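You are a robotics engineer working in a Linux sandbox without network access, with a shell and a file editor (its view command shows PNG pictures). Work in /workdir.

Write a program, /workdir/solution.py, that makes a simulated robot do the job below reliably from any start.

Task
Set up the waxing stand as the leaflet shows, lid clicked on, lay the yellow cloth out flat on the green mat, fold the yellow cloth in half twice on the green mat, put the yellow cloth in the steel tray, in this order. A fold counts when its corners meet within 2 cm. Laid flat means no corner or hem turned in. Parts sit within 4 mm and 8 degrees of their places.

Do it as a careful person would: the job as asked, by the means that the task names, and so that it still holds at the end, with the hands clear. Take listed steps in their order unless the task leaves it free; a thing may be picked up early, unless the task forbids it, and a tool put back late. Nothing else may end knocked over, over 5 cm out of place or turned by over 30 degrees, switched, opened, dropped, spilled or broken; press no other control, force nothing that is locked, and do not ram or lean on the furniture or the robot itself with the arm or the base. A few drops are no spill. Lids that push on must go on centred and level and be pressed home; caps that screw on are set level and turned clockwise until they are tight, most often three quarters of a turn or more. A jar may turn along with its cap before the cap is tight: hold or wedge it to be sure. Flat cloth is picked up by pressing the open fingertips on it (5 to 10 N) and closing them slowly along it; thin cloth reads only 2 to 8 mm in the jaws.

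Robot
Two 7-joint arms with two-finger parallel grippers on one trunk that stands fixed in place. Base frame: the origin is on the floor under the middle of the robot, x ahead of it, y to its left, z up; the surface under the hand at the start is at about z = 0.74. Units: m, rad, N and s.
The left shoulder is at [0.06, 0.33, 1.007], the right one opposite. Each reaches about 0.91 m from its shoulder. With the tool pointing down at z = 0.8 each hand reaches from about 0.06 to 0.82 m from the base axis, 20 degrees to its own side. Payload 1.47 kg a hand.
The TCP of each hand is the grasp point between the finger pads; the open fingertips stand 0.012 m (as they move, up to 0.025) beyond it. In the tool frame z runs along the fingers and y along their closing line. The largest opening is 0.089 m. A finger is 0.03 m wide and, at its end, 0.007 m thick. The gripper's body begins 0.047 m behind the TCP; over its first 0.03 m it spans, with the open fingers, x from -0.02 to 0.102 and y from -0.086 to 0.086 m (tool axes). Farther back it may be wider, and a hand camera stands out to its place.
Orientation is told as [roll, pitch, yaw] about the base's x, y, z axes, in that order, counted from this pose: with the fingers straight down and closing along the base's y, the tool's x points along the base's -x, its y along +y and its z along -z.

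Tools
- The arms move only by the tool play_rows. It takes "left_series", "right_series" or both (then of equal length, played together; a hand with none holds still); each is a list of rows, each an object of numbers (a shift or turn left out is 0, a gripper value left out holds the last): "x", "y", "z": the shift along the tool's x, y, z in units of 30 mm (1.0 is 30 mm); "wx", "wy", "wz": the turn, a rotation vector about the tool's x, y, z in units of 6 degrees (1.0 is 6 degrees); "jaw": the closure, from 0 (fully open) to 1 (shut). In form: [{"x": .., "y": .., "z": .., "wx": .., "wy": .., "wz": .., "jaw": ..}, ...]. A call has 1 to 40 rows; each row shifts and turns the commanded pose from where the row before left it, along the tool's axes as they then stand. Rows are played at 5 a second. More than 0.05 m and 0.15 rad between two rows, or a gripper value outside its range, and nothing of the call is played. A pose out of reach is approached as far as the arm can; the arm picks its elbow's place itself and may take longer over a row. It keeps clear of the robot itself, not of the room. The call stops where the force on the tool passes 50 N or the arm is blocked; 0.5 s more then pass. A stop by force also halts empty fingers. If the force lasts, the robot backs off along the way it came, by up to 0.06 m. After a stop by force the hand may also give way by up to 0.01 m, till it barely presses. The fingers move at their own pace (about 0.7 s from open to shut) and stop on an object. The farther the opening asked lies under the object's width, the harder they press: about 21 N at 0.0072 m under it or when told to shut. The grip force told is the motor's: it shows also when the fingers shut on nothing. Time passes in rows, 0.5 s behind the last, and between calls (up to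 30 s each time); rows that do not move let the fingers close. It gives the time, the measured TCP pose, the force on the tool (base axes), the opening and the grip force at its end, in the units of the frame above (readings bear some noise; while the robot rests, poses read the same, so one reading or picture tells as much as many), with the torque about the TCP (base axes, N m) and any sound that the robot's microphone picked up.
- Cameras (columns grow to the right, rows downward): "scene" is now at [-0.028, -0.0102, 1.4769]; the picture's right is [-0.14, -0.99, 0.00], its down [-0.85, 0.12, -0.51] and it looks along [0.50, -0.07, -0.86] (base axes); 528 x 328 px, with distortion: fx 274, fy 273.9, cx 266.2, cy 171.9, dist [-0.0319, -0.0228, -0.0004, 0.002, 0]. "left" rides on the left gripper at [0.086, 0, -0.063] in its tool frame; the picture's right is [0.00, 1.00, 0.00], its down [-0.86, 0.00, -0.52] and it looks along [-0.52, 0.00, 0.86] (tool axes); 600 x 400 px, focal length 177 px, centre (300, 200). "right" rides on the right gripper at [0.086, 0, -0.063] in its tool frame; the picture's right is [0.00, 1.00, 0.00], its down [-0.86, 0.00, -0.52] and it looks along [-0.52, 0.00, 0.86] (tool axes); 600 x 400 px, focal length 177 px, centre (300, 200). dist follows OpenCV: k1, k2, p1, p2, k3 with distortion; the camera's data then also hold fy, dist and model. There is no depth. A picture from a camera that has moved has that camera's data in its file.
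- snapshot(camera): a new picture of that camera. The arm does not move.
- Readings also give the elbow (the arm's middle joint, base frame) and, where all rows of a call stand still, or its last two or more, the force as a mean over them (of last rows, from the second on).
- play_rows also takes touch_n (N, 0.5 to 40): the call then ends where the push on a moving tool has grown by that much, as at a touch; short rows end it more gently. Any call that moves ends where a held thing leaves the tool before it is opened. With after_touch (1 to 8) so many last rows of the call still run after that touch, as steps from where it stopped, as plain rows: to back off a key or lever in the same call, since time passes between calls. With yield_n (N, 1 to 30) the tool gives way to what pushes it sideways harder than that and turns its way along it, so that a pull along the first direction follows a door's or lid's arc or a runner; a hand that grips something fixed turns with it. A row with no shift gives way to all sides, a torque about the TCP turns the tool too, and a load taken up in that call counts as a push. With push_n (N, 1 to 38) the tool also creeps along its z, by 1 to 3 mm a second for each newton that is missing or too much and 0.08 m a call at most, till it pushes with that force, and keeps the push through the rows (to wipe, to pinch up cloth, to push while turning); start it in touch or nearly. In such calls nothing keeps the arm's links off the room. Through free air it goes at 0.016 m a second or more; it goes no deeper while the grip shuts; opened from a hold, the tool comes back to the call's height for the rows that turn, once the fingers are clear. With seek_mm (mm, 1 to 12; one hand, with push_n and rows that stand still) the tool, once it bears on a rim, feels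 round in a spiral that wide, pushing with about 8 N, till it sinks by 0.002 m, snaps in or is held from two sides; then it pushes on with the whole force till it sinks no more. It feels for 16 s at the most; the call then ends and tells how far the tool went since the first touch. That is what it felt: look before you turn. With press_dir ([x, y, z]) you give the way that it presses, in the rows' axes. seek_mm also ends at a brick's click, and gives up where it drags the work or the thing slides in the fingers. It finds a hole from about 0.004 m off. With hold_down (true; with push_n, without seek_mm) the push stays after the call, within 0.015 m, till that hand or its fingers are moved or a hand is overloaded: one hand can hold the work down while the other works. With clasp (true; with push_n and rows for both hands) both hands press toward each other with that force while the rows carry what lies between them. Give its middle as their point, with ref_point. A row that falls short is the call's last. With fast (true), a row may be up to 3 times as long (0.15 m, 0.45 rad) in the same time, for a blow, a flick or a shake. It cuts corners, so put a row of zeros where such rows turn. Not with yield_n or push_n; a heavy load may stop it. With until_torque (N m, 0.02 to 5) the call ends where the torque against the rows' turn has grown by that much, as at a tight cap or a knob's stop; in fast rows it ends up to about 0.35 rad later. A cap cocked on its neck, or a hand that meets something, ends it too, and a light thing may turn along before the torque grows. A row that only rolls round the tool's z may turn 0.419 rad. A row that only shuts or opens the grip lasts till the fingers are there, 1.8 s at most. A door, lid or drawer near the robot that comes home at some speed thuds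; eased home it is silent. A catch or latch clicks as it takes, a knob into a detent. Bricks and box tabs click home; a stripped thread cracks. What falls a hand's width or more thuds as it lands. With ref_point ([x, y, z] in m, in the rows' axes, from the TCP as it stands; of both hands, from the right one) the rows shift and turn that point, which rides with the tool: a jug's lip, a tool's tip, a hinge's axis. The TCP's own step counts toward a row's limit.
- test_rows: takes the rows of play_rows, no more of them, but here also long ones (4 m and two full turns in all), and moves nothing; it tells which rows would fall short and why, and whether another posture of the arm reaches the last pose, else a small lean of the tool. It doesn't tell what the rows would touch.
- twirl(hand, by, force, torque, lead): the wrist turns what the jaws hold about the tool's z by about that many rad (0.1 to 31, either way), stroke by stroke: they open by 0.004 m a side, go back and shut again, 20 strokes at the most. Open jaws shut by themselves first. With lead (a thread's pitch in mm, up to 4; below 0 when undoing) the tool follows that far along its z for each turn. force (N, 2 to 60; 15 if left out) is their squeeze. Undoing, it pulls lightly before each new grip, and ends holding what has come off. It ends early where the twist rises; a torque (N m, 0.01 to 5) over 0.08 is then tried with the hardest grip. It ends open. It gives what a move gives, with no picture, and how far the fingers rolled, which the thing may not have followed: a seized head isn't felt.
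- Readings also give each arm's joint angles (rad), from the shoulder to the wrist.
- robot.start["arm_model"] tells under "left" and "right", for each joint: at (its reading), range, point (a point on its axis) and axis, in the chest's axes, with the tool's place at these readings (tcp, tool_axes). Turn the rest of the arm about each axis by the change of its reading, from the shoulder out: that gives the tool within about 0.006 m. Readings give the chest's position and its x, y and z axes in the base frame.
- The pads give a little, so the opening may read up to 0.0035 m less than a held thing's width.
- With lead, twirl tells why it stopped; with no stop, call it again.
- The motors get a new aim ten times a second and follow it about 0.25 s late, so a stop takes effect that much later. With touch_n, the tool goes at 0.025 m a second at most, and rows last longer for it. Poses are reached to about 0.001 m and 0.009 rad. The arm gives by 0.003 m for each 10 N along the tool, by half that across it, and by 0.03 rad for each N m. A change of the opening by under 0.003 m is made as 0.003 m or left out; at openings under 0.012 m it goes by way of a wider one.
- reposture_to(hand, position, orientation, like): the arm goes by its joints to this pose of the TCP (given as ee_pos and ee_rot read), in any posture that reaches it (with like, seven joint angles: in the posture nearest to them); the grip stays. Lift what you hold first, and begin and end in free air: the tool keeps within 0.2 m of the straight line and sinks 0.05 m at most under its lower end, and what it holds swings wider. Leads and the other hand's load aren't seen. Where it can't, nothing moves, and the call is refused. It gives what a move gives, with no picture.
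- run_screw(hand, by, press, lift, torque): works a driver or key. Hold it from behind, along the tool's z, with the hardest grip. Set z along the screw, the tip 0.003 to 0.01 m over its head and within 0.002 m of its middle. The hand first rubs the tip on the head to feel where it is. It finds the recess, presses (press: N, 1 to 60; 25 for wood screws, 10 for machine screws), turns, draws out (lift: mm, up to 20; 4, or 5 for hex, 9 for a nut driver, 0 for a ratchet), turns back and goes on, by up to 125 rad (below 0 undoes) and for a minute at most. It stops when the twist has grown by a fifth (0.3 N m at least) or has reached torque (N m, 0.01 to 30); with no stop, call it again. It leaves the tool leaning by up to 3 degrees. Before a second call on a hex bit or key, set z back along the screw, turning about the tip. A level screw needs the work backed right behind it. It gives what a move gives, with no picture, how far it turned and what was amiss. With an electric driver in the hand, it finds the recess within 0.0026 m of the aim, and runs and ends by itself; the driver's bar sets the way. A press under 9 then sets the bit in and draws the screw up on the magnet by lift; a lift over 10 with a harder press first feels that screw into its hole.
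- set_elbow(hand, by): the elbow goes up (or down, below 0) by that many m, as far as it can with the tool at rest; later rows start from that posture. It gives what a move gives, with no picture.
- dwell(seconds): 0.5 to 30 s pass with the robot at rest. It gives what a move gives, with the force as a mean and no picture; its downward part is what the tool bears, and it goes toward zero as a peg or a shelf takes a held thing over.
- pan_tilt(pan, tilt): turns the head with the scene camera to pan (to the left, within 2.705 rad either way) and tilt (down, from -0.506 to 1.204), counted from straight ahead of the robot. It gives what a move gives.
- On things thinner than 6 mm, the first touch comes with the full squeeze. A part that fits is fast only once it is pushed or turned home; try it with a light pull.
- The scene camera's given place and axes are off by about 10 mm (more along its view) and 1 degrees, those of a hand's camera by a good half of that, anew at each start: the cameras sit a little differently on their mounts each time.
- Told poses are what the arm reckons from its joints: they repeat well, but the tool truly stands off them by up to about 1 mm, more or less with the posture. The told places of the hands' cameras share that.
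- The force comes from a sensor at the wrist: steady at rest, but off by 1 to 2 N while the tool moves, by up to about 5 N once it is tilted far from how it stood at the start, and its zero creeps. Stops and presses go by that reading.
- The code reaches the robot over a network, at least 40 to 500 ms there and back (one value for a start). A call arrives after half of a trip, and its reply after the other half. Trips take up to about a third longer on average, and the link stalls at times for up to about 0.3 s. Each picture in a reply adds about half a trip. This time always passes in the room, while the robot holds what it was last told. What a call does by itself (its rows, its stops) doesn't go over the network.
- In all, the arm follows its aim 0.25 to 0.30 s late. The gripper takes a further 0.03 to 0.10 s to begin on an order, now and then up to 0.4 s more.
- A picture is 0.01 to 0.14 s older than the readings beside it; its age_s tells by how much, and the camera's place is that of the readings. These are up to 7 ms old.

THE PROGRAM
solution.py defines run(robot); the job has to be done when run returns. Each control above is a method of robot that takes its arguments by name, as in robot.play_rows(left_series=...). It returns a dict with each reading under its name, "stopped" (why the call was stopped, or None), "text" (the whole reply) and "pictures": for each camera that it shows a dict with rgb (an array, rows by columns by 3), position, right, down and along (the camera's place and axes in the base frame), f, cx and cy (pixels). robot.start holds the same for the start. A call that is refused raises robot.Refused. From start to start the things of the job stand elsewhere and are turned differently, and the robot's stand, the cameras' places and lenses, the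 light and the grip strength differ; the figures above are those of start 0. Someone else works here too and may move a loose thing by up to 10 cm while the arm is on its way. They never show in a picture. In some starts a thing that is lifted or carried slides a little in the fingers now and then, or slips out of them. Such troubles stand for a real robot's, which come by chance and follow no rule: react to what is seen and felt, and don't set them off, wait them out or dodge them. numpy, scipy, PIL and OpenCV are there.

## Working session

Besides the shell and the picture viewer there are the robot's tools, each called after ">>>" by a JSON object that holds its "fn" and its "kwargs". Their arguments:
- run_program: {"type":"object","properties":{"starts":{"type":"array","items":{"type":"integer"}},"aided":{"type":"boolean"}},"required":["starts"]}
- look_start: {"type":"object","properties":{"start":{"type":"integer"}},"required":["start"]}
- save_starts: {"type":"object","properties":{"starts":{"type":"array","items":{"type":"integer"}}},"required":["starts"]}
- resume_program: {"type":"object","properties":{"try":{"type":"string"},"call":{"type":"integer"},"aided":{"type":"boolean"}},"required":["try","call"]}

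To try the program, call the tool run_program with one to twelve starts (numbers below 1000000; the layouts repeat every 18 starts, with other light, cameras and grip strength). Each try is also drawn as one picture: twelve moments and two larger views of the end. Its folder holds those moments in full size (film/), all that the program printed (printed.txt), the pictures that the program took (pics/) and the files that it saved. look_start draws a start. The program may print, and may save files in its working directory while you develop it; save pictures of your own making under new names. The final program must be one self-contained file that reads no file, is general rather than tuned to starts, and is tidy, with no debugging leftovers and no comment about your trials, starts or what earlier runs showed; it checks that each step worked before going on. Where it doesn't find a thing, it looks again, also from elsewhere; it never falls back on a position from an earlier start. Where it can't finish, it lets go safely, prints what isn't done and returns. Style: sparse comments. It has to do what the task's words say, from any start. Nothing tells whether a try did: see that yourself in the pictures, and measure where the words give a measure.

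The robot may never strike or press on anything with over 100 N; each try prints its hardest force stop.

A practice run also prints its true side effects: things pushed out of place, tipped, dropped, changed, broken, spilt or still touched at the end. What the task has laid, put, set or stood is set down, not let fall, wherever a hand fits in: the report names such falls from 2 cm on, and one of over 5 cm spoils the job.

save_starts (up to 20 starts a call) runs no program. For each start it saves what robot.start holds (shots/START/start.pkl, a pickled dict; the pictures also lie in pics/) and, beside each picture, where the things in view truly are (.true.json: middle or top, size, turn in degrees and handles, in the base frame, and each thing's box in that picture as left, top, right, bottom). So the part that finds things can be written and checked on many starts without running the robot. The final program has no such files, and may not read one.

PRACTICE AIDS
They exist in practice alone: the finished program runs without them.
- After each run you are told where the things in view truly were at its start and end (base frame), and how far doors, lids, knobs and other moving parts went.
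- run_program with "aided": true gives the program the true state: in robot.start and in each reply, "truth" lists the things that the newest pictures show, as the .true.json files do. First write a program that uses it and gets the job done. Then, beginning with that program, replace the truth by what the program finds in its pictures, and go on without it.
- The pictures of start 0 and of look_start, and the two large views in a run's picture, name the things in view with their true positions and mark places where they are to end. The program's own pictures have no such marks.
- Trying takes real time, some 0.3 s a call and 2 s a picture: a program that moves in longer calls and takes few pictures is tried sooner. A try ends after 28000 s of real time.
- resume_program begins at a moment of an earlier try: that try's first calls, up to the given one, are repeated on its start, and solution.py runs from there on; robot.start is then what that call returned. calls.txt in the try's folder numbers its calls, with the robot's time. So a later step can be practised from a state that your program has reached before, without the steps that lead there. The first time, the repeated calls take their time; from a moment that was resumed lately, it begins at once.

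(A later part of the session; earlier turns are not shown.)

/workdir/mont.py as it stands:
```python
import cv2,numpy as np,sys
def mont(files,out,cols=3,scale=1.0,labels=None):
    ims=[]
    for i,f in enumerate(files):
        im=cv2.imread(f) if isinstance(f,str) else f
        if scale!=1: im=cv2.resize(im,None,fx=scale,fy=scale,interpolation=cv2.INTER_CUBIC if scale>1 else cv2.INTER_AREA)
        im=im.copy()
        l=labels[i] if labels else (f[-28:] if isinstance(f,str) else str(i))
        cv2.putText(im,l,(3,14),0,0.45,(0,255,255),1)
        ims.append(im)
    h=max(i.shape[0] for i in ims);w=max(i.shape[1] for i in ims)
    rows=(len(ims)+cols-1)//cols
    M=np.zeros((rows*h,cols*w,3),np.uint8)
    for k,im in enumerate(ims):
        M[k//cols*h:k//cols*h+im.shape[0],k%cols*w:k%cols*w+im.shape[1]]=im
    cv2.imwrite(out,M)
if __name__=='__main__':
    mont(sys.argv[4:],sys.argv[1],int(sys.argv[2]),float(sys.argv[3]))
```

```bash
cd /workdir; ./st.sh 112
```

```text
== 112_start108 assembled 252 kind 0 
  #231 rough 0.97/11 spread 0.87/17 i.89/17 
  #306 rough 0.88/28 spread 0.88/15 
  #368 rough 0.88/26 spread 0.91/17 
  #465 rough 0.8/19 spread 0.89/15 i.9/15 i.89/15 i.9/17 i.89/17 CRASH
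== 112_start109 assembled 303 kind 1 
  #214 rough 0.8/14 spread 0.94/22 
  #264 rough 0.89/24 spread 0.96/14 i.98/11 i.99/9 flat? 1.008 [3 3 4 3] [[ 3 1 5][-5 -3 -4]] True 
  #339 F1 0.52 [12, 32] over [ 1 4 5 17] 0.532 
  #442 rough 0.85/12 CRASH
== 112_start110 assembled 312 kind 2 
  #220 rough 0.82/14 spread 0.9/22 
  #271 rough 0.87/21 spread 0.9/19 
  #326 rough 0.88/23 spread 0.95/13 i.97/11 i.97/15 i.97/15 flat? 0.995 [4 2 6 1] [[15 6 4][-6 -3 3]] True 
  #468 rough 0.84/18 CRASH
== 112_start111 CRASH <run_path>.Trouble: the dauber is not to be found
== 112_start112 assembled 350 kind 1 
  #249 rough 0.81/16 spread 0.94/20 i.97/19 i.99/12 flat? 1.013 [5 8 5 4] [[ 6 2 6][ 1 -5 -5]] True 
  #320 F1 0.5 [3, 5] over [ 3 8 10 7] 0.522 FOLD2 0.3 max99 over [13 35 -1 17] 0.322 
  #448 rough 0.82/44 CRASH
== 112_start116 assembled 250 kind 2 
  #243 rough 0.76/23 missed spread spread 0.76/23 missed turn_round 
  #316 rough 0.8/13 spread 0.95/15 i.98/13 i.98/13 flat? 0.995 [5 4 6 5] [[ 8 6 3][-5 -2 8]] True missed fold_once 
  #392 F1 0.92 [284, 288] 
  #412 rough 0.89/26 spread 0.9/19 
  #457 rough 0.87/25 spread 0.93/19 i.94/17 i.97/17 i.98/11 flat? 1.001 [5 5 5 5] [[11 1 2][-7 -4 1]] True CRASH
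== 112_start117 assembled 318 kind 0 
  #242 rough 0.82/16 spread 0.94/23 i.95/20 i.99/15 i1.0/11 flat? 1.016 [2 7 3 4] [[ 2 -2 1][ 1 -3 -3]] True 
  #332 F1 0.5 [1, 9] over [5 7 8 3] 0.518 FOLD2 0.27 max14 over [6 7 7 9] 0.268 FOLD2 0.26 max18 over [ 4 6 6 11] 0.269 TRAY 0.27 max22 rim -23 over [-1 2 1 -4] 0.249 DONE 720
== 112_start118 assembled 285 kind 1 
  #230 rough 0.82/7 spread 0.92/23 
  #281 rough 0.87/21 spread 0.89/27 
  #333 rough 0.85/21 spread 0.88/26 i.92/25 i.92/25 i.92/26 i.92/26 
  #490 rough 0.79/14 CRASH
== 112_start119 CRASH <run_path>.Trouble: the second rest is not to be found
== 112_start121 assembled 316 kind 1 
  #260 rough 0.8/11 spread 0.88/14 
  #321 rough 0.89/12 spread 0.92/16 i.92/17 i.9/20 i.9/20 i.9/20 
  #416 rough 0.88/28 spread 0.85/23 i.86/24 CRASH
== 112_start123 CRASH <run_path>.Trouble: the second rest is not to be found
== 112_start125 assembled 258 kind 2 
  #226 rough 0.78/14 spread 0.95/15 i.97/10 i.99/10 flat? 1.019 [3 4 6 3] [[ 5 -0 2][-5 -5 -6]] True 
  #299 F1 0.5 [5, 7] over [ 4 2 12 3] 0.52 FOLD2 0.32 max132 over [25 80 6 -6] 0.331 
  #419 rough 0.79/15 spread 0.95/15 i.98/11 i.98/10 flat? 1.014 [6 5 5 3] [[ 4 1 3][-7 -5 -4]] True CRASH
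```

```bash
cd /workdir; for s in 111 119 123; do echo "-- $s"; grep -v elbow runs/112_start$s/log.txt | cut -c1-250 | tail -32; done
```

```text
-- 111
 118.3 #57 seek lid [ 0.0005 -0.0001  0.0005] [ 0.4 -3.4  0.9]
 123.8 #61 seen lid [-0.      0.0015 -4.6964]
 123.8 #61    TRUE set lid rel tcp [  86.2   -1.4 -105.6] rel seat [0.2 0.3] z [0.798, 0.814] tilt 0 yaw -89
 129.6 #65 check dauber [-0.0036 -0.0006  0.0034] lean [0. 0.] w 0.018
 136.3 #69    TRUE taken dauber rel tcp [ -0.3   0.7 -32.7] rel seat [112.2 -87.7] z [0.74, 0.814] tilt 0 yaw -59
 141.3 #72    TRUE carried dauber rel tcp [  0.1   0.1 -33.3] rel seat [0.2 2.3] z [0.832, 0.907] tilt 0 yaw -59
 147.2 #74 touch dauber 0.0003
 153.1 #78 seen dauber [ 0.0003  0.0036 -4.7141]
 153.1 #78    TRUE set dauber rel tcp [ 86.5   2.4 -99.3] rel seat [0.2 2.3] z [0.774, 0.848] tilt 0 yaw -59
 156.6 #80 check dauber [-0.0033 -0.0002 -0.0284] lean [ 0. -0.] w 0.018
 163.3 #84    TRUE taken dauber rel tcp [  0.4   0.2 -32.9] rel seat [1.2 4.3] z [0.774, 0.848] tilt 0 yaw -60
 167.3 #87    TRUE carried dauber rel tcp [  0.4  -0.3 -33.2] rel seat [0.2 1.3] z [0.831, 0.905] tilt 0 yaw -60
 172.0 #88 touch dauber -0.0049
 177.7 #92 seen dauber False
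 177.7 #92    TRUE set dauber rel tcp [  85.1    1.  -125.3] rel seat [-0.8  1.3] z [0.748, 0.822] tilt 0 yaw -65
 241.6 #116 CRASH Traceback (most recent call last):
  File "solution.py", line 1829, in run
    try: f(robot)
         ~^^^^^^^
  File "solution.py", line 1873, in run
    st.set_up(); site.park('left')
    ~~~~~~~~~^^
  File "solution.py", line 968, in set_up
    self.fit(self.left[0])
    ~~~~~~~~^^^^^^^^^^^^^^
  File "solution.py", line 930, in fit
    shape, place, foot = misplaced or (part.shape, self.locate(part), TABLE)
                                                   ~~~~~~~~~~~^^^^^^
  File "solution.py", line 803, in locate
    raise Trouble(f'the {part.name} is not to be found')
<run_path>.Trouble: the dauber is not to be found

-- 119
 130.4 #76    TRUE taken dauber rel tcp [  0.4   0.2 -32.5] rel seat [149.   13.2] z [0.74, 0.814] tilt 0 yaw 74
 134.6 #79    TRUE carried dauber rel tcp [  0.4   0.7 -32.2] rel seat [1.  1.2] z [0.832, 0.906] tilt 0 yaw 74
 139.8 #81 touch dauber -0.0001
 145.0 #85 seen dauber [ 0.0009  0.0008 -4.7135]
 145.0 #85    TRUE set dauber rel tcp [ 87.8   1.6 -99.9] rel seat [2.  1.2] z [0.774, 0.848] tilt 0 yaw 74
 151.4 #89 check first rest [-0.0008 -0.0008 -0.0029] lean [0. 0.] w 0.016
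 157.7 #93    TRUE taken first rest rel tcp [  0.9   1.3 -15.3] rel seat [242.1  -6.8] z [0.74, 0.794] tilt 0 yaw 39
 161.4 #95    >> play_rows ['stopped in row 10 (left hand): the held thing left the tool; the commanded pose is now the measured one']
 161.4 #96    TRUE LOST first rest rel tcp [   4.5  -19.3 -126.4] rel seat [ 88.1 -21.8] z [0.74, 0.756] tilt 90 yaw -80
 186.4 #108 check first rest [ 0.0003  0.0006 -0.0013] lean [-0. -0.] w 0.016
 192.7 #112    TRUE taken first rest rel tcp [ -0.3   1.2 -15. ] rel seat [167.1  12.2] z [0.74, 0.794] tilt 0 yaw 59
 199.2 #115    TRUE carried first rest rel tcp [  0.4   1.  -14.5] rel seat [0.1 1.2] z [0.78, 0.834] tilt 0 yaw 0
 203.6 #117 touch first rest 0.0004
 208.8 #121 seen first rest [ 0.0001  0.0001 -3.1481]
 208.8 #121    TRUE set first rest rel tcp [  87.3   -0.4 -116.7] rel seat [1.1 0.2] z [0.748, 0.802] tilt 0 yaw 0
 267.2 #145 CRASH Traceback (most recent call last):
  File "solution.py", line 1829, in run
    try: f(robot)
         ~^^^^^^^
  File "solution.py", line 1873, in run
    st.set_up(); site.park('left')
    ~~~~~~~~~^^
  File "solution.py", line 968, in set_up
    self.fit(self.left[0])
    ~~~~~~~~^^^^^^^^^^^^^^
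  File "solution.py", line 930, in fit
    shape, place, foot = misplaced or (part.shape, self.locate(part), TABLE)
                                                   ~~~~~~~~~~~^^^^^^
  File "solution.py", line 803, in locate
    raise Trouble(f'the {part.name} is not to be found')
<run_path>.Trouble: the second rest is not to be found

-- 123
 223.1 #121 check first rest [ 0.0051 -0.006  -0.0046] lean [ 0. -0.] w 0.016
 228.2 #125 check first rest [ 0.0049 -0.005  -0.0051] lean [ 0. -0.] w 0.016
 233.3 #129 check first rest [ 0.0055 -0.0062 -0.0044] lean [ 0. -0.] w 0.016
 238.4 #133 check first rest [-0.0002 -0.      0.0025] lean [ 0. -0.] w 0.016
 244.2 #137    TRUE taken first rest rel tcp [ -0.8   0.8 -13.9] rel seat [231.8 105.7] z [0.74, 0.794] tilt 0 yaw -48
 249.4 #140    TRUE carried first rest rel tcp [ -0.8   0.8 -14. ] rel seat [-1.2  1.7] z [0.78, 0.834] tilt 0 yaw -1
 253.5 #142 touch first rest -0.0009
 258.7 #146 seen first rest [-0.0002  0.     -3.1526]
 258.7 #146    TRUE set first rest rel tcp [  85.8   -0.4 -117.4] rel seat [-0.2  0.7] z [0.748, 0.802] tilt 0 yaw -1
 264.1 #150 check second rest [ 0.0001  0.0001 -0.0002] lean [0. 0.] w 0.016
 270.4 #154    TRUE taken second rest rel tcp [ -0.2   0.7 -14.8] rel seat [ 98.  -22.3] z [0.74, 0.794] tilt 0 yaw 6
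 273.9 #157    TRUE carried second rest rel tcp [  3.8   1.  -39. ] rel seat [4.  0.7] z [0.748, 0.816] tilt 12 yaw 0
 276.2 #159 touch second rest 0.0313
 289.6 #160    >> play_rows ['the left tool went since the first touch: [0.0026, -0.0027, 0.0031]', 'stopped in row 3 (left hand): the held thing left the tool; the commanded pose is now the measured one']
 289.6 #160 seek second rest [ 0.0031 -0.0033  0.0342] [-1.7  1.   0.3]
 349.5 #186 CRASH Traceback (most recent call last):
  File "solution.py", line 1829, in run
    try: f(robot)
         ~^^^^^^^
  File "solution.py", line 1873, in run
    st.set_up(); site.park('left')
    ~~~~~~~~~^^
  File "solution.py", line 968, in set_up
    self.fit(self.left[0])
    ~~~~~~~~^^^^^^^^^^^^^^
  File "solution.py", line 930, in fit
    shape, place, foot = misplaced or (part.shape, self.locate(part), TABLE)
                                                   ~~~~~~~~~~~^^^^^^
  File "solution.py", line 803, in locate
    raise Trouble(f'the {part.name} is not to be found')
<run_path>.Trouble: the second rest is not to be found
```

```bash
cd /workdir; python3 sr.py 5 0.72 112_108:0,1,2,4,6,8,9,10 112_118:0,1,3,5,6,7 112_121:0,1,3,4,5 112_110:1
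```

```text
(no output)
```

View /workdir/v/a.png

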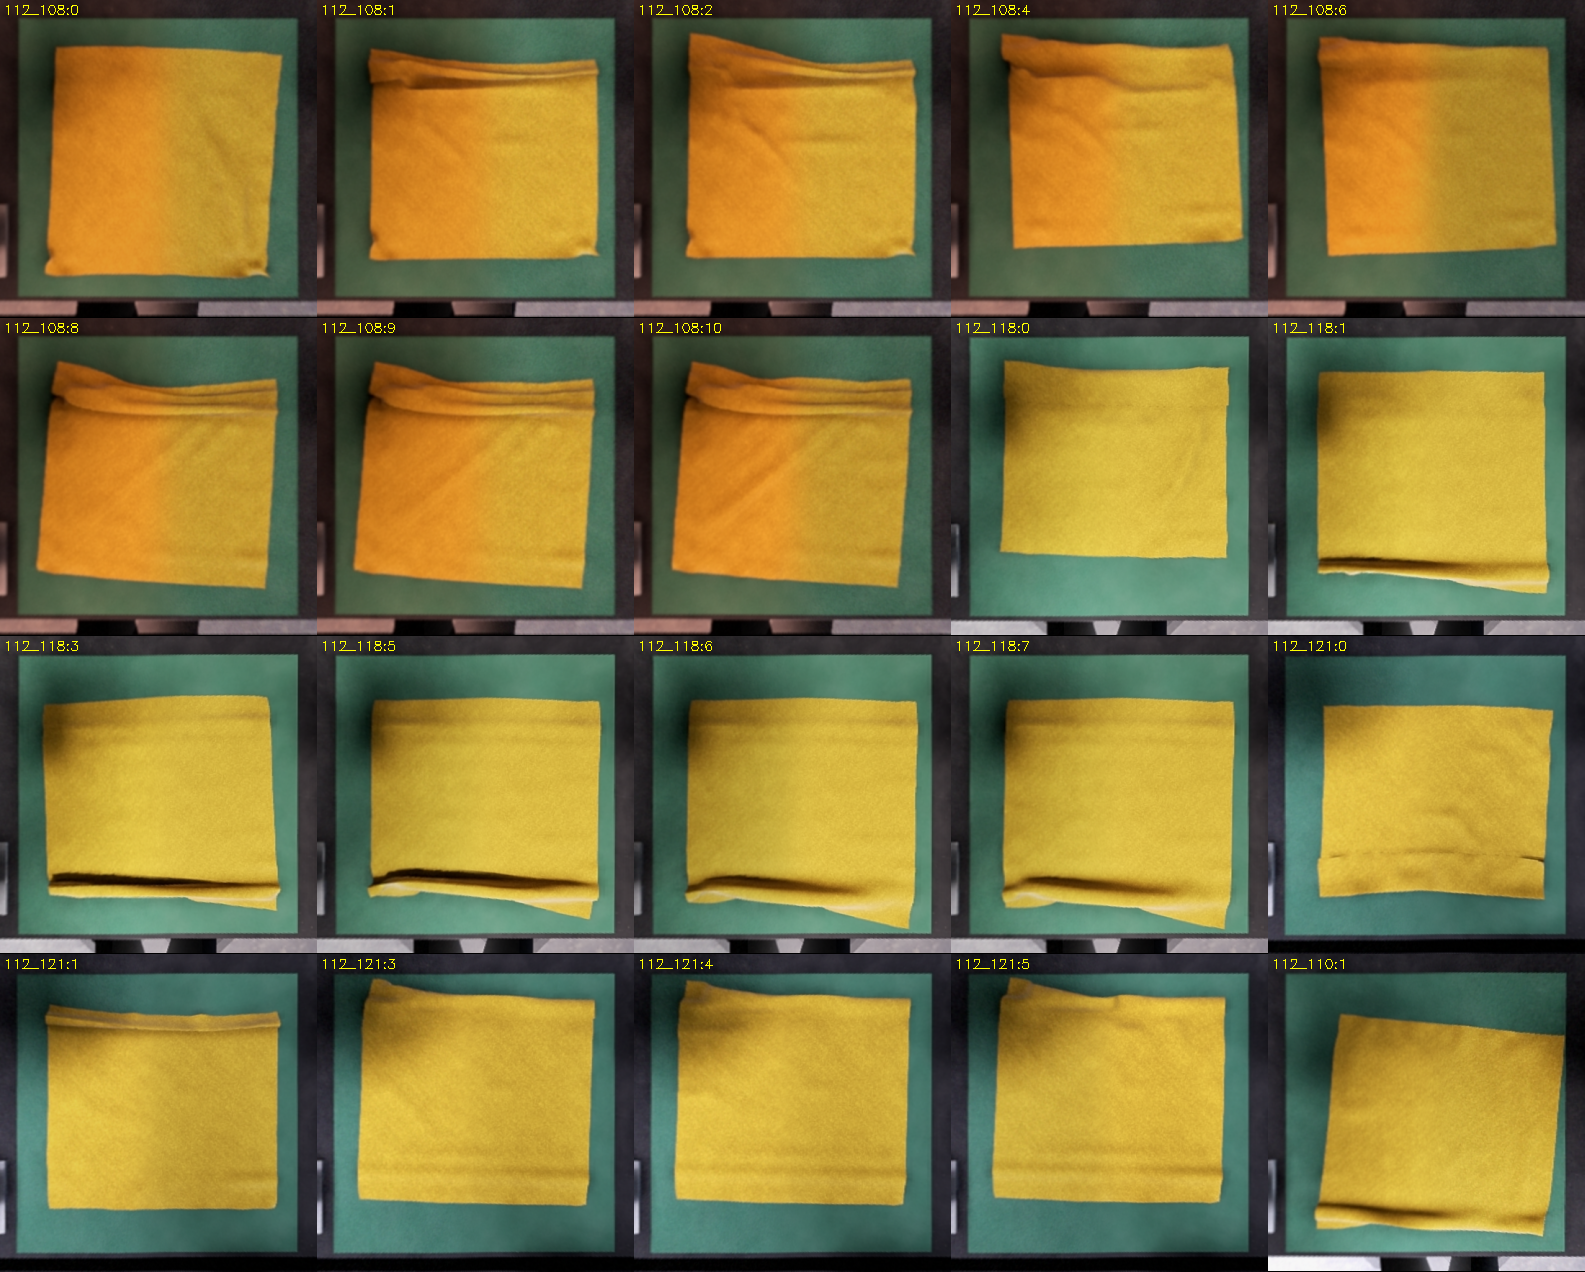

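```bash
cd /workdir; awk '/CHECKPOINT/{p=1} p{print} /STAGE rough/{exit}' runs/112_start108/log.txt | grep -vE "imbalance|elbow" | cut -c1-220; for v in 1 2 3 4 5 6 7 8; do echo "--- v$v"; grep -nE "Pinch\.(inside|around)|Pinch\(" dev/cloth_v$v.py | grep -vE "weak|return Pinch\(point|fold" | cut -c1-200 | head -8; done
```

```text
 252.2 #146 CHECKPOINT assembled
 252.2 #146 STAGE assembled 252 kind 0
 265.9 #155 heap [ 0.4006 -0.4305 -0.474 ] [ 0.561  -0.4115] [-0.9255 -0.3788] [ 0.5258 -0.4258] 0.0003471071966393846 True
 276.4 #159 pinched [(([ 0.5291, -0.425 ,  0.7901]), ([ 0.01, -0.  ]), 0.0021)]
 277.6 #160 lifted [0.0021]
 277.6 #160    TRUE  [[0.423, -0.402, 0.745], [0.34, -0.497, 0.775], [0.422, -0.464, 0.772], [0.566, -0.411, 0.75]] open 0.27 top 0.798 d01 12 23 30 02 13 [130, 88, 155, 143, 68, 243]
 277.6 #160 trail -3.61 -4.27
 294.3 #167 trailed
 294.3 #167    TRUE  [[0.48, -0.193, 0.745], [0.396, -0.063, 0.744], [0.432, -0.192, 0.744], [0.499, -0.427, 0.796]] open 0.36 top 0.829 d01 12 23 30 02 13 [155, 134, 250, 240, 48, 382]
 298.7 #169 tip [ 0.3924 -0.0578] [-0.5722 -0.8201] [ 0.8261 -0.5635] False [72, 112]
 302.7 #170 trail -4.27 -4.67
 318.1 #177 trailed
 318.1 #177    TRUE  [[0.446, -0.201, 0.751], [0.364, -0.074, 0.752], [0.435, -0.188, 0.744], [0.467, -0.446, 0.783]] open 0.31 top 0.828 d01 12 23 30 02 13 [151, 135, 263, 248, 18, 387]
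 321.9 #179 tip [ 0.3509 -0.0662] [ 0.2598 -0.9657] [ 0.8747 -0.4846] False [108, 80]
 325.9 #180 trail -4.67 -3.97
 341.4 #187 trailed
 341.4 #187    TRUE  [[0.461, -0.202, 0.746], [0.36, -0.081, 0.76], [0.487, -0.185, 0.744], [0.502, -0.408, 0.808]] open 0.33 top 0.828 d01 12 23 30 02 13 [158, 165, 232, 219, 31, 360]
 345.3 #189 tip [ 0.3491 -0.0663] [ 0.1989 -0.98  ] [ 0.7988 -0.6016] False [120, 8]
 356.8 #194 pinched [(([ 0.3775, -0.1135,  0.7686]), ([ 0.01, -0.03]), 0.0097)]
 359.3 #196 lifted [0.0097]
 359.3 #196    TRUE  [[0.461, -0.201, 0.746], [0.356, -0.102, 0.776], [0.487, -0.185, 0.744], [0.502, -0.407, 0.807]] open 0.33 top 0.829 d01 12 23 30 02 13 [147, 158, 231, 219, 31, 340]
 371.7 #204 hanging 0.354 room 0.147 -0.2 [(0.2), (0.4), (0.3), (0.5), (1.0), (1.6)]
 371.7 #204    TRUE  [[0.666, -0.093, 0.864], [0.623, 0.134, 1.033], [0.66, -0.077, 0.827], [0.677, -0.245, 0.997]] open 0.22 top 1.039 d01 12 23 30 02 13 [286, 297, 240, 202, 41, 385]
 377.5 #208 laid
 377.5 #208    TRUE  [[0.491, -0.095, 0.745], [0.323, 0.132, 0.815], [0.509, -0.078, 0.756], [0.377, -0.242, 0.777]] open 0.41 top 0.821 d01 12 23 30 02 13 [291, 287, 212, 189, 27, 380]
 387.8 #212    TRUE kite [[0.489, -0.096, 0.745], [0.322, 0.132, 0.815], [0.509, -0.079, 0.756], [0.348, -0.238, 0.754]] open 0.47 top 0.821 d01 12 23 30 02 13 [291, 288, 226, 200, 28, 376]
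 387.8 #212 tip [ 0.5158 -0.0796] [-0.7031 -0.7111] [-0.666   0.7459] True [148, 136]
 399.6 #217 pinched [(([ 0.4761, -0.1029,  0.7688]), ([0.01, 0.01]), 0.0021)]
 400.8 #218 lifted [0.0021]
 400.8 #218    TRUE  [[0.478, -0.105, 0.755], [0.322, 0.132, 0.815], [0.51, -0.08, 0.755], [0.35, -0.24, 0.751]] open 0.45 top 0.821 d01 12 23 30 02 13 [290, 290, 226, 186, 41, 379]
 408.4 #222 hanging 0.283 room 0.017 -0.1 [(-0.1), (0.6)]
 408.4 #222    TRUE  [[0.659, -0.209, 1.035], [0.66, 0.1, 1.046], [0.68, 0.068, 0.756], [0.679, -0.215, 0.763]] open 0.07 top 1.056 d01 12 23 30 02 13 [309, 292, 283, 273, 394, 424]
 414.8 #225 laid
 414.8 #225    TRUE  [[0.358, -0.21, 0.805], [0.36, 0.1, 0.815], [0.621, 0.083, 0.753], [0.616, -0.228, 0.744]] open 0.84 top 0.824 d01 12 23 30 02 13 [310, 269, 311, 266, 397, 422]
 422.4 #231 survey 1.008 True blunt [5. 3. 5. 3.] sides [313. 316. 308. 304.]
 422.4 #231    TRUE  [[0.274, -0.209, 0.753], [0.278, 0.1, 0.751], [0.583, 0.084, 0.753], [0.577, -0.228, 0.744]] open 0.97 top 0.755 d01 12 23 30 02 13 [309, 305, 312, 304, 426, 444]
 422.4 #231 STAGE rough open 0.97 [309, 305, 312, 304, 426, 444] xy  z [9, 7, 9, 0] top 11
--- v1
286:            if self.pinch({'right': Pinch.inside(place, along if abs(outside) < 0.04 else across(inward), -0.022, 0.022, -np.pi, True)},
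316:            if self.pinch({hand: Pinch.inside(place, across(inward), -0.02, 0.02, yaw, centred=True)}):
370:        if not self.pinch({h: Pinch.inside(*seen.tip([1, side]), outer, inner, side * yaw) for h, side in SIDE.items()}):
409:        pinches = {h: Pinch.inside(middles[h] - side * 0.014 * left, -across(left), -0.022, 0.022, side * 1.57, True) for h, side in SIDE.items()}
439:        pinches = {near: Pinch.inside(hem + inset * ahead, across(ahead), -0.022, 0.022, 0, True, lean),
--- v2
299:            if self.pinch({'right': Pinch.inside(place, along if abs(outside) < 0.04 else across(inward), -0.022, 0.022, -np.pi, True)},
324:            if self.pinch({hand: Pinch.inside(place, across(inward), -0.02, 0.02, yaw, centred=True)}):
378:        if not self.pinch({h: Pinch.inside(*seen.tip([1, side]), outer, inner, side * yaw) for h, side in SIDE.items()}):
417:        pinches = {h: Pinch.inside(middles[h] - side * 0.014 * left, -across(left), -0.022, 0.022, side * 1.57, True) for h, side in SIDE.items()}
443:        body, pinch = self.body, Pinch.inside(hem, across(ahead), -0.022, 0.022, centred=True)
--- v3
317:            if self.pinch({'right': Pinch.inside(place, along if abs(outside) < 0.04 else across(inward), -0.022, 0.022, -np.pi, True)},
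342:            pinch = Pinch.inside(tip + depth * inward, across(inward), -0.02, 0.02, yaw, centred=True)
405:        if not self.pinch({h: Pinch.inside(*seen.tip([-1, side]), outer, inner, yaws[h]) for h, side in SIDE.items()}):
444:        pinches = {h: Pinch.inside(middles[h] - side * 0.014 * left, -across(left), -0.022, 0.022, side * 1.57, True) for h, side in SIDE.items()}
470:        body, pinch = self.body, Pinch.inside(hem, across(ahead), -0.022, 0.022, centred=True)
--- v4
318:            if self.pinch({'right': Pinch.inside(place, along if abs(outside) < 0.04 else across(inward), -0.022, 0.022, -np.pi, True)},
343:            pinch = Pinch.inside(tip + depth * inward, across(inward), -0.02, 0.02, yaw, centred=True)
406:        if not self.pinch({h: Pinch.inside(*seen.tip([-1, side]), outer, inner, yaws[h]) for h, side in SIDE.items()}):
470:        if not self.pinch({h: Pinch.inside(middles[h] - side * 0.014 * left - (offset + 0.0015) / 2 * ahead, ahead, -0.022, 0.022, side * 1.57, True)
--- v5
332:            if self.pinch({'right': Pinch.around(place, along if abs(outside) < 0.04 else across(inward), 0.044, yaw)},
359:            pinch = Pinch.around(tip + (depth + deeper) * inward, across(inward), 0.04, yaw)
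421:        if not self.pinch({h: Pinch.around(tip + 0.042 * inward, across(inward), 0.04, SIDE[h] * 0.85 * np.pi) for h, (tip, inward) in tips.items()},
431:        if not self.pinch({h: Pinch.inside(*seen.tip([-1, side]), outer, inner, yaws[h]) for h, side in SIDE.items()}):
494:            again = {h: Pinch.around(self.fingertips(h) + o / 2 * way, way, abs(o) + 0.014) for h, o in off.items() if 0.005 < abs(o) < 0.05}
529:        if not (self.pinch({h: Pinch.around(middles[h] - side * 0.014 * left - surplus / 2 * ahead, ahead, 0.04, side * 1.57)
--- v6
352:            if self.pinch({'right': Pinch.around(place, along if abs(outside) < 0.04 else across(inward), 0.044, yaw)},
378:        return Pinch.around(corner + FLAP * along + inset * inward, along, 0.04, SIDE[hand] * np.pi / 2 + turn), clean
477:        pinch, cloud = Pinch.inside(point, -outward, 0.01, 0.01 + width), self.site.cloud()
513:            again = {h: Pinch.around(self.fingertips(h) + o / 2 * way, way, abs(o) + 0.014) for h, o in off.items() if 0.005 < abs(o) < 0.05}
548:        if not (self.pinch({h: Pinch.around(middles[h] - side * 0.014 * left - surplus / 2 * ahead, ahead, 0.04, side * 1.57)
--- v7
360:            if self.pinch({'right': Pinch.around(place, along, 0.044, yaw)}, top=TABLE + 0.03, firm=0.0018):
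386:        return Pinch.around(corner + FLAP * along + inset * inward, along, 0.04, SIDE[hand] * np.pi / 2 + turn), clean
488:        pinch, cloud = Pinch.inside(point, -outward, 0.01, 0.01 + width), self.site.cloud()
565:        pinches = {h: Pinch.around(seen.crossing(middles[h], side * left) - side * 0.014 * left, ahead, width, side * np.pi / 2)
--- v8
360:            if self.pinch({'right': Pinch.around(place, along, 0.044, yaw)}, top=TABLE + 0.03, firm=0.0018):
386:        return Pinch.around(corner + FLAP * along + inset * inward, along, 0.04, SIDE[hand] * np.pi / 2 + turn), clean
488:        pinch, cloud = Pinch.inside(point, -outward, 0.01, 0.01 + width), self.site.cloud()
565:        pinches = {h: Pinch.around(seen.crossing(middles[h], side * left) - side * 0.014 * left, ahead, width, side * np.pi / 2)
651:        if not self.pinch({hand: Pinch.around(meets[0] + inset * inward, across(inward), 0.035, -1.25 * np.pi)}, push=7, top=LYING + 0.004):
```

```bash
cd /workdir; grep -h "left the tool" runs/*/log.txt | wc -l; grep -l "left the tool" runs/*/log.txt | while read f; do echo "$f $(grep -B3 -m1 'left the tool' $f | cut -c1-70 | tr '\n' '|' | cut -c1-260)"; done | tail -30
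```

```text
155
runs/109_start2/log.txt  229.1 #113 STAGE iron open 0.98 [314, 316, 319, 297, 446, 434] xy  z | 229.1 #113 short [10.  7. 16.] 2| 239.8 #117   imbalance [0.11] [(8.3)]| 243.1 #119    >> play_rows ['stopped in row 2 (left hand): the held t|
runs/109_start3/log.txt  468.9 #214   imbalance [0.26 1.  ] [(8.3), (7.2)]| 470.6 #215   imbalance [0.08 1.  ] [(8.3), (6.9)]| 472.2 #216   imbalance [0.37 1.  ] [(8.2), (6.4)]| 479.3 #219    >> play_rows ['stopped in row 2 (right hand): the held |
runs/109_start5/log.txt  290.6 #134 STAGE iron open 0.96 [314, 312, 317, 298, 444, 434] xy  z | 290.6 #134 short [15. 13. 15.] 2| 302.8 #138   imbalance [0.21] [(8.0)]| 306.4 #140    >> play_rows ['stopped in row 2 (left hand): the held t|
runs/109_start8/log.txt  274.4 #123 STAGE spread open 0.95 [316, 305, 316, 298, 440, 434] xy  | 274.4 #123 short [11. 16. 16.] 2| 285.8 #127   imbalance [0.2] [(7.0)]| 289.3 #129    >> play_rows ['stopped in row 2 (left hand): the held t|
runs/109_start9/log.txt  190.5 #87   imbalance [ 1.   -0.46] [(8.0), (8.2)]| 191.9 #88   imbalance [-0.17 -0.03] [(8.5), (8.5)]| 199.6 #89 pinched [(([0.489 , 0.0414, 0.7681]), ([-0.01, -0.01]), 0.0| 200.5 #90    >> play_rows ['stopped in row 3 (left hand): the held th|
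runs/110_start0/log.txt  256.4 #114   imbalance [ 0.54 -0.85] [(7.4), (7.5)]| 258.0 #115   imbalance [ 0.73 -0.01] [(7.6), (5.6)]| 259.5 #116   imbalance [-0.12  0.02] [(7.5), (7.2)]| 265.8 #119    >> play_rows ['stopped in row 2 (left hand): the held t|
runs/110_start1/log.txt  520.6 #219   imbalance [-0.28] [(6.9)]| 522.5 #220   imbalance [-0.34] [(6.7)]| 524.3 #221   imbalance [-0.01] [(6.9)]| 528.4 #223    >> play_rows ['stopped in row 2 (left hand): the held t|
runs/110_start11/log.txt  228.0 #93   imbalance [-0.86 -0.14] [(5.5), (6.5)]| 229.8 #94   imbalance [-0.33 -0.18] [(6.5), (6.3)]| 231.7 #95   imbalance [-0.08  0.16] [(9.4), (8.2)]| 239.2 #98    >> play_rows ['stopped in row 2 (right hand): the held t|
runs/110_start17/log.txt  411.0 #194   imbalance [-0.43  0.02] [(7.0), (6.6)]| 412.6 #195   imbalance [-0.54  0.11] [(7.1), (6.7)]| 414.1 #196   imbalance [-0.2  -0.01] [(7.0), (6.7)]| 419.7 #199    >> play_rows ['stopped in row 2 (left hand): the held t|
runs/110_start2/log.txt  201.4 #92   imbalance [-0.57  0.45] [(7.3), (9.2)]| 202.9 #93   imbalance [-0.27  0.24] [(7.5), (7.1)]| 204.4 #94   imbalance [-0.26  0.13] [(8.5), (7.1)]| 211.9 #98    >> play_rows ['stopped in row 2 (left hand): the held th|
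runs/110_start3/log.txt  258.0 #118 short [18.  9. 14.] 2| 271.2 #123   imbalance [0.4] [(7.8)]| 272.9 #124   imbalance [-0.08] [(8.8)]| 276.7 #126    >> play_rows ['stopped in row 2 (left hand): the held t|
runs/110_start5/log.txt  208.3 #93   imbalance [-0.39  0.18] [(6.2), (6.4)]| 209.9 #94   imbalance [-0.38  0.21] [(6.3), (6.5)]| 211.6 #95   imbalance [0.42 0.46] [(6.8), (6.4)]| 219.9 #99    >> play_rows ['stopped in row 2 (left hand): the held th|
runs/110_start8/log.txt  464.2 #212   imbalance [0.04 0.86] [(7.2), (6.5)]| 465.8 #213   imbalance [-0.1   0.49] [(7.1), (6.7)]| 467.3 #214   imbalance [-0.12  0.  ] [(7.2), (6.8)]| 473.2 #217    >> play_rows ['stopped in row 2 (right hand): the held |
runs/110_start9/log.txt  236.8 #109   imbalance [ 0.74 -0.03] [(5.6), (7.5)]| 238.2 #110   imbalance [ 0.15 -0.3 ] [(7.4), (7.1)]| 239.6 #111   imbalance [ 0.34 -0.01] [(5.7), (7.3)]| 247.1 #115    >> play_rows ['stopped in row 2 (right hand): the held |
runs/111_start0/log.txt  362.4 #165 landing share 1.0| 369.5 #171    TRUE landed [[0.551, 0.098, 0.744], [0.292, 0.088, 0.74| 374.4 #173   imbalance [-0.12 -0.22] [(7.8), (7.3)]| 380.6 #176    >> play_rows ['stopped in row 2 (left hand): the held t|
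runs/111_start10/log.txt  311.8 #149   imbalance [-0.83  0.25] [(6.6), (8.0)]| 313.3 #150   imbalance [0.31 0.39] [(6.4), (6.5)]| 314.8 #151   imbalance [-0.21 -0.03] [(8.9), (6.8)]| 320.6 #154    >> play_rows ['stopped in row 2 (left hand): the held t|
runs/111_start11/log.txt  339.7 #143   imbalance [-0.3   0.03] [(6.3), (6.9)]| 341.4 #144   imbalance [-0.47  0.19] [(6.1), (6.6)]| 343.2 #145   imbalance [-0.2   0.19] [(6.5), (7.2)]| 350.7 #148    >> play_rows ['stopped in row 2 (right hand): the held |
runs/111_start13/log.txt  142.0 #58    elbow right 0.09 play_rows| 143.4 #59 laid| 143.4 #59    TRUE  [[0.55, -0.068, 0.744], [0.349, -0.071, 0.789], [0| 146.2 #61    >> play_rows ['stopped in row 1 (left hand): the held th|
runs/111_start17/log.txt  325.3 #157   imbalance [ 0.31 -0.42] [(9.3), (9.1)]| 326.8 #158   imbalance [0.12 0.04] [(9.4), (9.1)]| 335.7 #159 pinched [(([0.5654, 0.0842, 0.7697]), ([-0.03, -0.  ]), 0.| 336.8 #160    >> play_rows ['stopped in row 3 (left hand): the held t|
runs/111_start9/log.txt  229.5 #111    TRUE landed [[0.506, 0.045, 0.745], [0.261, 0.052, 0.74| 234.2 #113   imbalance [ 0.2  -0.26] [(7.2), (5.8)]| 235.6 #114   imbalance [0.23 0.16] [(7.1), (6.7)]| 241.7 #117    >> play_rows ['stopped in row 2 (left hand): the held t|
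runs/112_start109/log.txt  640.4 #307 STAGE iron open 0.98 [313, 308, 315, 310, 441, 441] xy  z | 640.4 #307 short [ 6. 14.  4.] bent -6 1| 651.9 #311   imbalance [0.15] [(7.5)]| 656.0 #313    >> play_rows ['stopped in row 2 (left hand): the held t|
runs/112_start110/log.txt  920.6 #422 tip [0.5878 0.0392] [ 0.2538 -0.9673] [-0.858  -0.5136] Fa| 929.0 #425   imbalance [-0.2] [(8.7)]| 933.1 #426 pinched [(([ 0.5726, -0.0044,  0.7688]), ([ 0.01, -0.01]),| 934.3 #427    >> play_rows ['stopped in row 3 (left hand): the held t|
runs/112_start112/log.txt  545.4 #273   imbalance [ 0.03 -0.31] [(7.2), (7.3)]| 547.1 #274   imbalance [ 0.14 -0.46] [(7.2), (7.3)]| 548.8 #275   imbalance [0.14 0.53] [(7.2), (6.9)]| 556.8 #279    >> play_rows ['stopped in row 2 (left hand): the held t|
runs/112_start116/log.txt  930.6 #502 STAGE iron open 0.94 [292, 315, 308, 309, 432, 434] xy  z | 930.6 #502 short [14. 21. 21.] bent 3 1| 940.9 #506   imbalance [0.03] [(6.4)]| 944.7 #508    >> play_rows ['stopped in row 2 (left hand): the held t|
runs/112_start117/log.txt  486.1 #261    elbow right -0.13 play_rows| 494.2 #268    TRUE landed [[0.504, 0.046, 0.744], [0.237, 0.029, 0.74| 499.1 #270   imbalance [0.15 0.21] [(5.7), (6.1)]| 504.6 #273    >> play_rows ['stopped in row 2 (right hand): the held |
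runs/112_start118/log.txt  706.8 #370 short [43. 39. 35.] bent 29 0| 713.9 #373   imbalance [ 1.   -0.28] [(7.2), (9.1)]| 716.0 #374   imbalance [-0.11 -0.03] [(7.5), (9.1)]| 720.0 #376    >> play_rows ['stopped in row 2 (right hand): the held |
runs/112_start119/log.txt  145.0 #85    TRUE set dauber rel tcp [ 87.8   1.6 -99.9] rel seat [2.| 151.4 #89 check first rest [-0.0008 -0.0008 -0.0029] lean [0. 0.] w 0| 157.7 #93    TRUE taken first rest rel tcp [  0.9   1.3 -15.3] rel se| 161.4 #95    >> play_rows ['stopped in row 10 
runs/112_start121/log.txt  169.0 #100    TRUE set dauber rel tcp [ -84.5   -0.1 -100. ] rel seat| 176.7 #104 check first rest [0.0002 0.001  0.0039] lean [ 0. -0.] w 0| 182.9 #108    TRUE taken first rest rel tcp [  1.5  -1.7 -15.3] rel s| 186.4 #110    >> play_rows ['heard: thud', 'st
runs/112_start123/log.txt  270.4 #154    TRUE taken second rest rel tcp [ -0.2   0.7 -14.8] rel | 273.9 #157    TRUE carried second rest rel tcp [  3.8   1.  -39. ] re| 276.2 #159 touch second rest 0.0313| 289.6 #160    >> play_rows ['the left tool went since the first touch|
runs/112_start125/log.txt  315.4 #183   imbalance [0.49] [(9.5)]| 316.8 #184   imbalance [-0.02] [(8.9)]| 322.9 #185 pinched [(([ 0.6143, -0.1014,  0.7685]), ([0.  , 0.01]), 0| 323.8 #186    >> play_rows ['stopped in row 3 (left hand): the held t|
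```

```bash
cd /workdir; grep -hA1 "    def " dev/cloth_v*.py | grep '"""' | sort | uniq -c | sort -rn | awk '{$1=""; print}' | grep -iE "draw|pull|drag|wipe|smooth|ridge|hem|corner|stretch|flat" | cut -c1-170; ls *.md notes* 2>/dev/null; sed -n 398,432p dev/cloth_v4.py
```

```text
 """The four tips, anticlockwise from the far right, and where the hems beside them would meet."""
 """Lets the pinched ridge stand and gathers more cloth into it."""
 """Where the hems beside the tip would meet, and their directions from there, the clockwise one first."""
 """How far from the corner the outline keeps to that direction."""
 """Draws out a ridge behind the hem at that point, between the pads of one hand."""
 """By how much the hem is longer from the pinch on that way than the other way."""
 """Takes the side hems by their middles; what the cloth lacks in length is mostly in the hem that was held."""
 """Opens the cloth up till it lies flat."""
 """Draws the corners to those of a true square, each pair of opposite ones together."""
 """Draws out the hem that was held wherever the cloth falls short of its length."""
 """Pads take only the layer they bear on: they push the upper hem back and then rock onto the lower one."""
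 """Lets the cloth hang from the right hand and draws it out over the mat, to the right."""
 """Lays the cloth down from two neighbouring corners and smooths out the pinches."""
 """From any state to lying open: one corner trails, the next two hang from the diagonal."""
 """The far half goes below and is left a little longer, so that its hem can be pinched afterwards."""
 """Opens the pads along the cloth, so that they draw the ridge flat; only the outward one moves, if there is one."""
 """Lifts the cloth by its near corners, lays it down again and smooths out the pinches."""
 """Lets the cloth hang from the right hand and draws it out over the mat to the right; gives where its tail will be."""
 """Lets the cloth hang from the right hand and draws it out over the mat to the right."""
 """From any state to lying roughly open, with two corners free at the near side."""
 """A pinch on the side hem by a corner, its ridge along the hem between the hands; and whether the corner lies open."""
 """A pinch on the side hem by a corner, its ridge along the hem between the hands; None unless the corner lies open."""
 """Three points on the hem after that corner, by how much the cloth is too short there, and the way outward."""
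 """The pads' far edges draw the upper hem back, then their near edges come down on the lower one."""
 """Takes the folded cloth across the middle of its last fold and draws it over the rim into the tray."""
 """Opens the pads along the cloth, so that they draw the ridges flat; only the outward ones move, if there are such."""
 """Opens the cloth up and spreads it till it lies flat."""
 """Lifts the cloth by its far corners, lays it down again and smooths out the pinches."""
 """Lays the hanging cloth down so that its free hem, which comes out clean, lies ready to be taken."""
 """Lays the cloth down from the corners of a clean hem, the flap beyond the pinches pointing outward."""
 """From any state to lying roughly open: one corner trails, the next two hang from the diagonal."""
 """From any state to lying roughly open, with two corners free at the far side."""
 """Takes the folded cloth by the middle of its last fold and draws it over the rim into the tray."""
 """Takes the folded cloth by its closed corner and draws it over the rim into the tray."""
 """Presses on the cloth at two points and draws them apart."""
 """Lifts the cloth by the two corners at one end and lays it down again."""
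 """Lets the cloth hang from the right hand and draws it out over the mat to the right, its flaps beneath."""
 """How long the hem is from the pinch on, that way and the other way."""
 """Draws the folded cloth over the rim into the tray."""
 """Draws the cloth by its fold up to that point and sets it down."""
 """Draws out the hem where it falls most short of the square."""
 """A short pull on the fold lets the layers slide into line."""
            return False
        self.lay(-0.19, 0.14, 0.31, 0.255, yaws)
        self.let_go(*HANDS)
        return True

    def spread(self, seen):
        """Lifts the cloth by its near corners, lays it down again and smooths out the pinches."""
        outer, inner, yaws = 0.014, 0.052, {'left': 0.25 * np.pi, 'right': -1.25 * np.pi}
        if not self.pinch({h: Pinch.inside(*seen.tip([-1, side]), outer, inner, yaws[h]) for h, side in SIDE.items()}):
            self.let_go(*HANDS)
            return False
        end = inner / np.sqrt(2) - CLOTH / 2
        gap = self.lay(0.19, end + 0.025, CLOTH, -2 * end, yaws, low=0.8)
        self.carry(self.pair(end + 0.012, 0.79, gap, yaws))
        self.carry(self.pair(end + 0.024, 0.772, gap, yaws), step=0.006)
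        self.bear({h: 1 for h in HANDS}, 4); cloth_truth('down')
        jaws = np.linspace(jaw_for(0.012), jaw_for(inner - outer), 8)
        self.drag({h: unit([-1, side]) * (inner - outer) / 2 for h, side in SIDE.items()}, {h: jaws for h in HANDS}, 4)
        cloth_truth('opened')
        self.drag({h: np.array([-0.024, side * 0.003]) for h, side in SIDE.items()}, {h: jaws[[-1] * 6] for h in HANDS}, 4)
        self.rise(HANDS)
        return True

    def square_up(self, seen):
        """Draws the corners to those of a true square, each pair of opposite ones together."""
        tips, meets = seen.corners()
        model, middle = CORNERS * CLOTH / 2, meets.mean(0)
        yaw = np.angle(np.sum(((meets - middle) @ [1, 1j]) * np.conj(model @ [1, 1j])))
        shifts = self.centre + np.clip(middle - self.centre, -0.015, 0.015) + turned(model, np.clip(yaw, -0.05, 0.05)) - meets
        log('shifts', (shifts * 1000).round().tolist(), 'blunt', (np.linalg.norm(meets - tips, axis=1) * 1000).round())
        pairs = sorted(({'left': 1, 'right': 3}, {'left': 2, 'right': 0}), key=lambda p: np.linalg.norm(meets[p['left']] - meets[p['right']]))
        moved = False
        for pair in pairs:
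            if max(np.linalg.norm(shifts[i]) for i in pair.values()) > 0.006:
                points = {h: meets[i] + 0.045 * unit(middle - meets[i]) for h, i in pair.items()}
```

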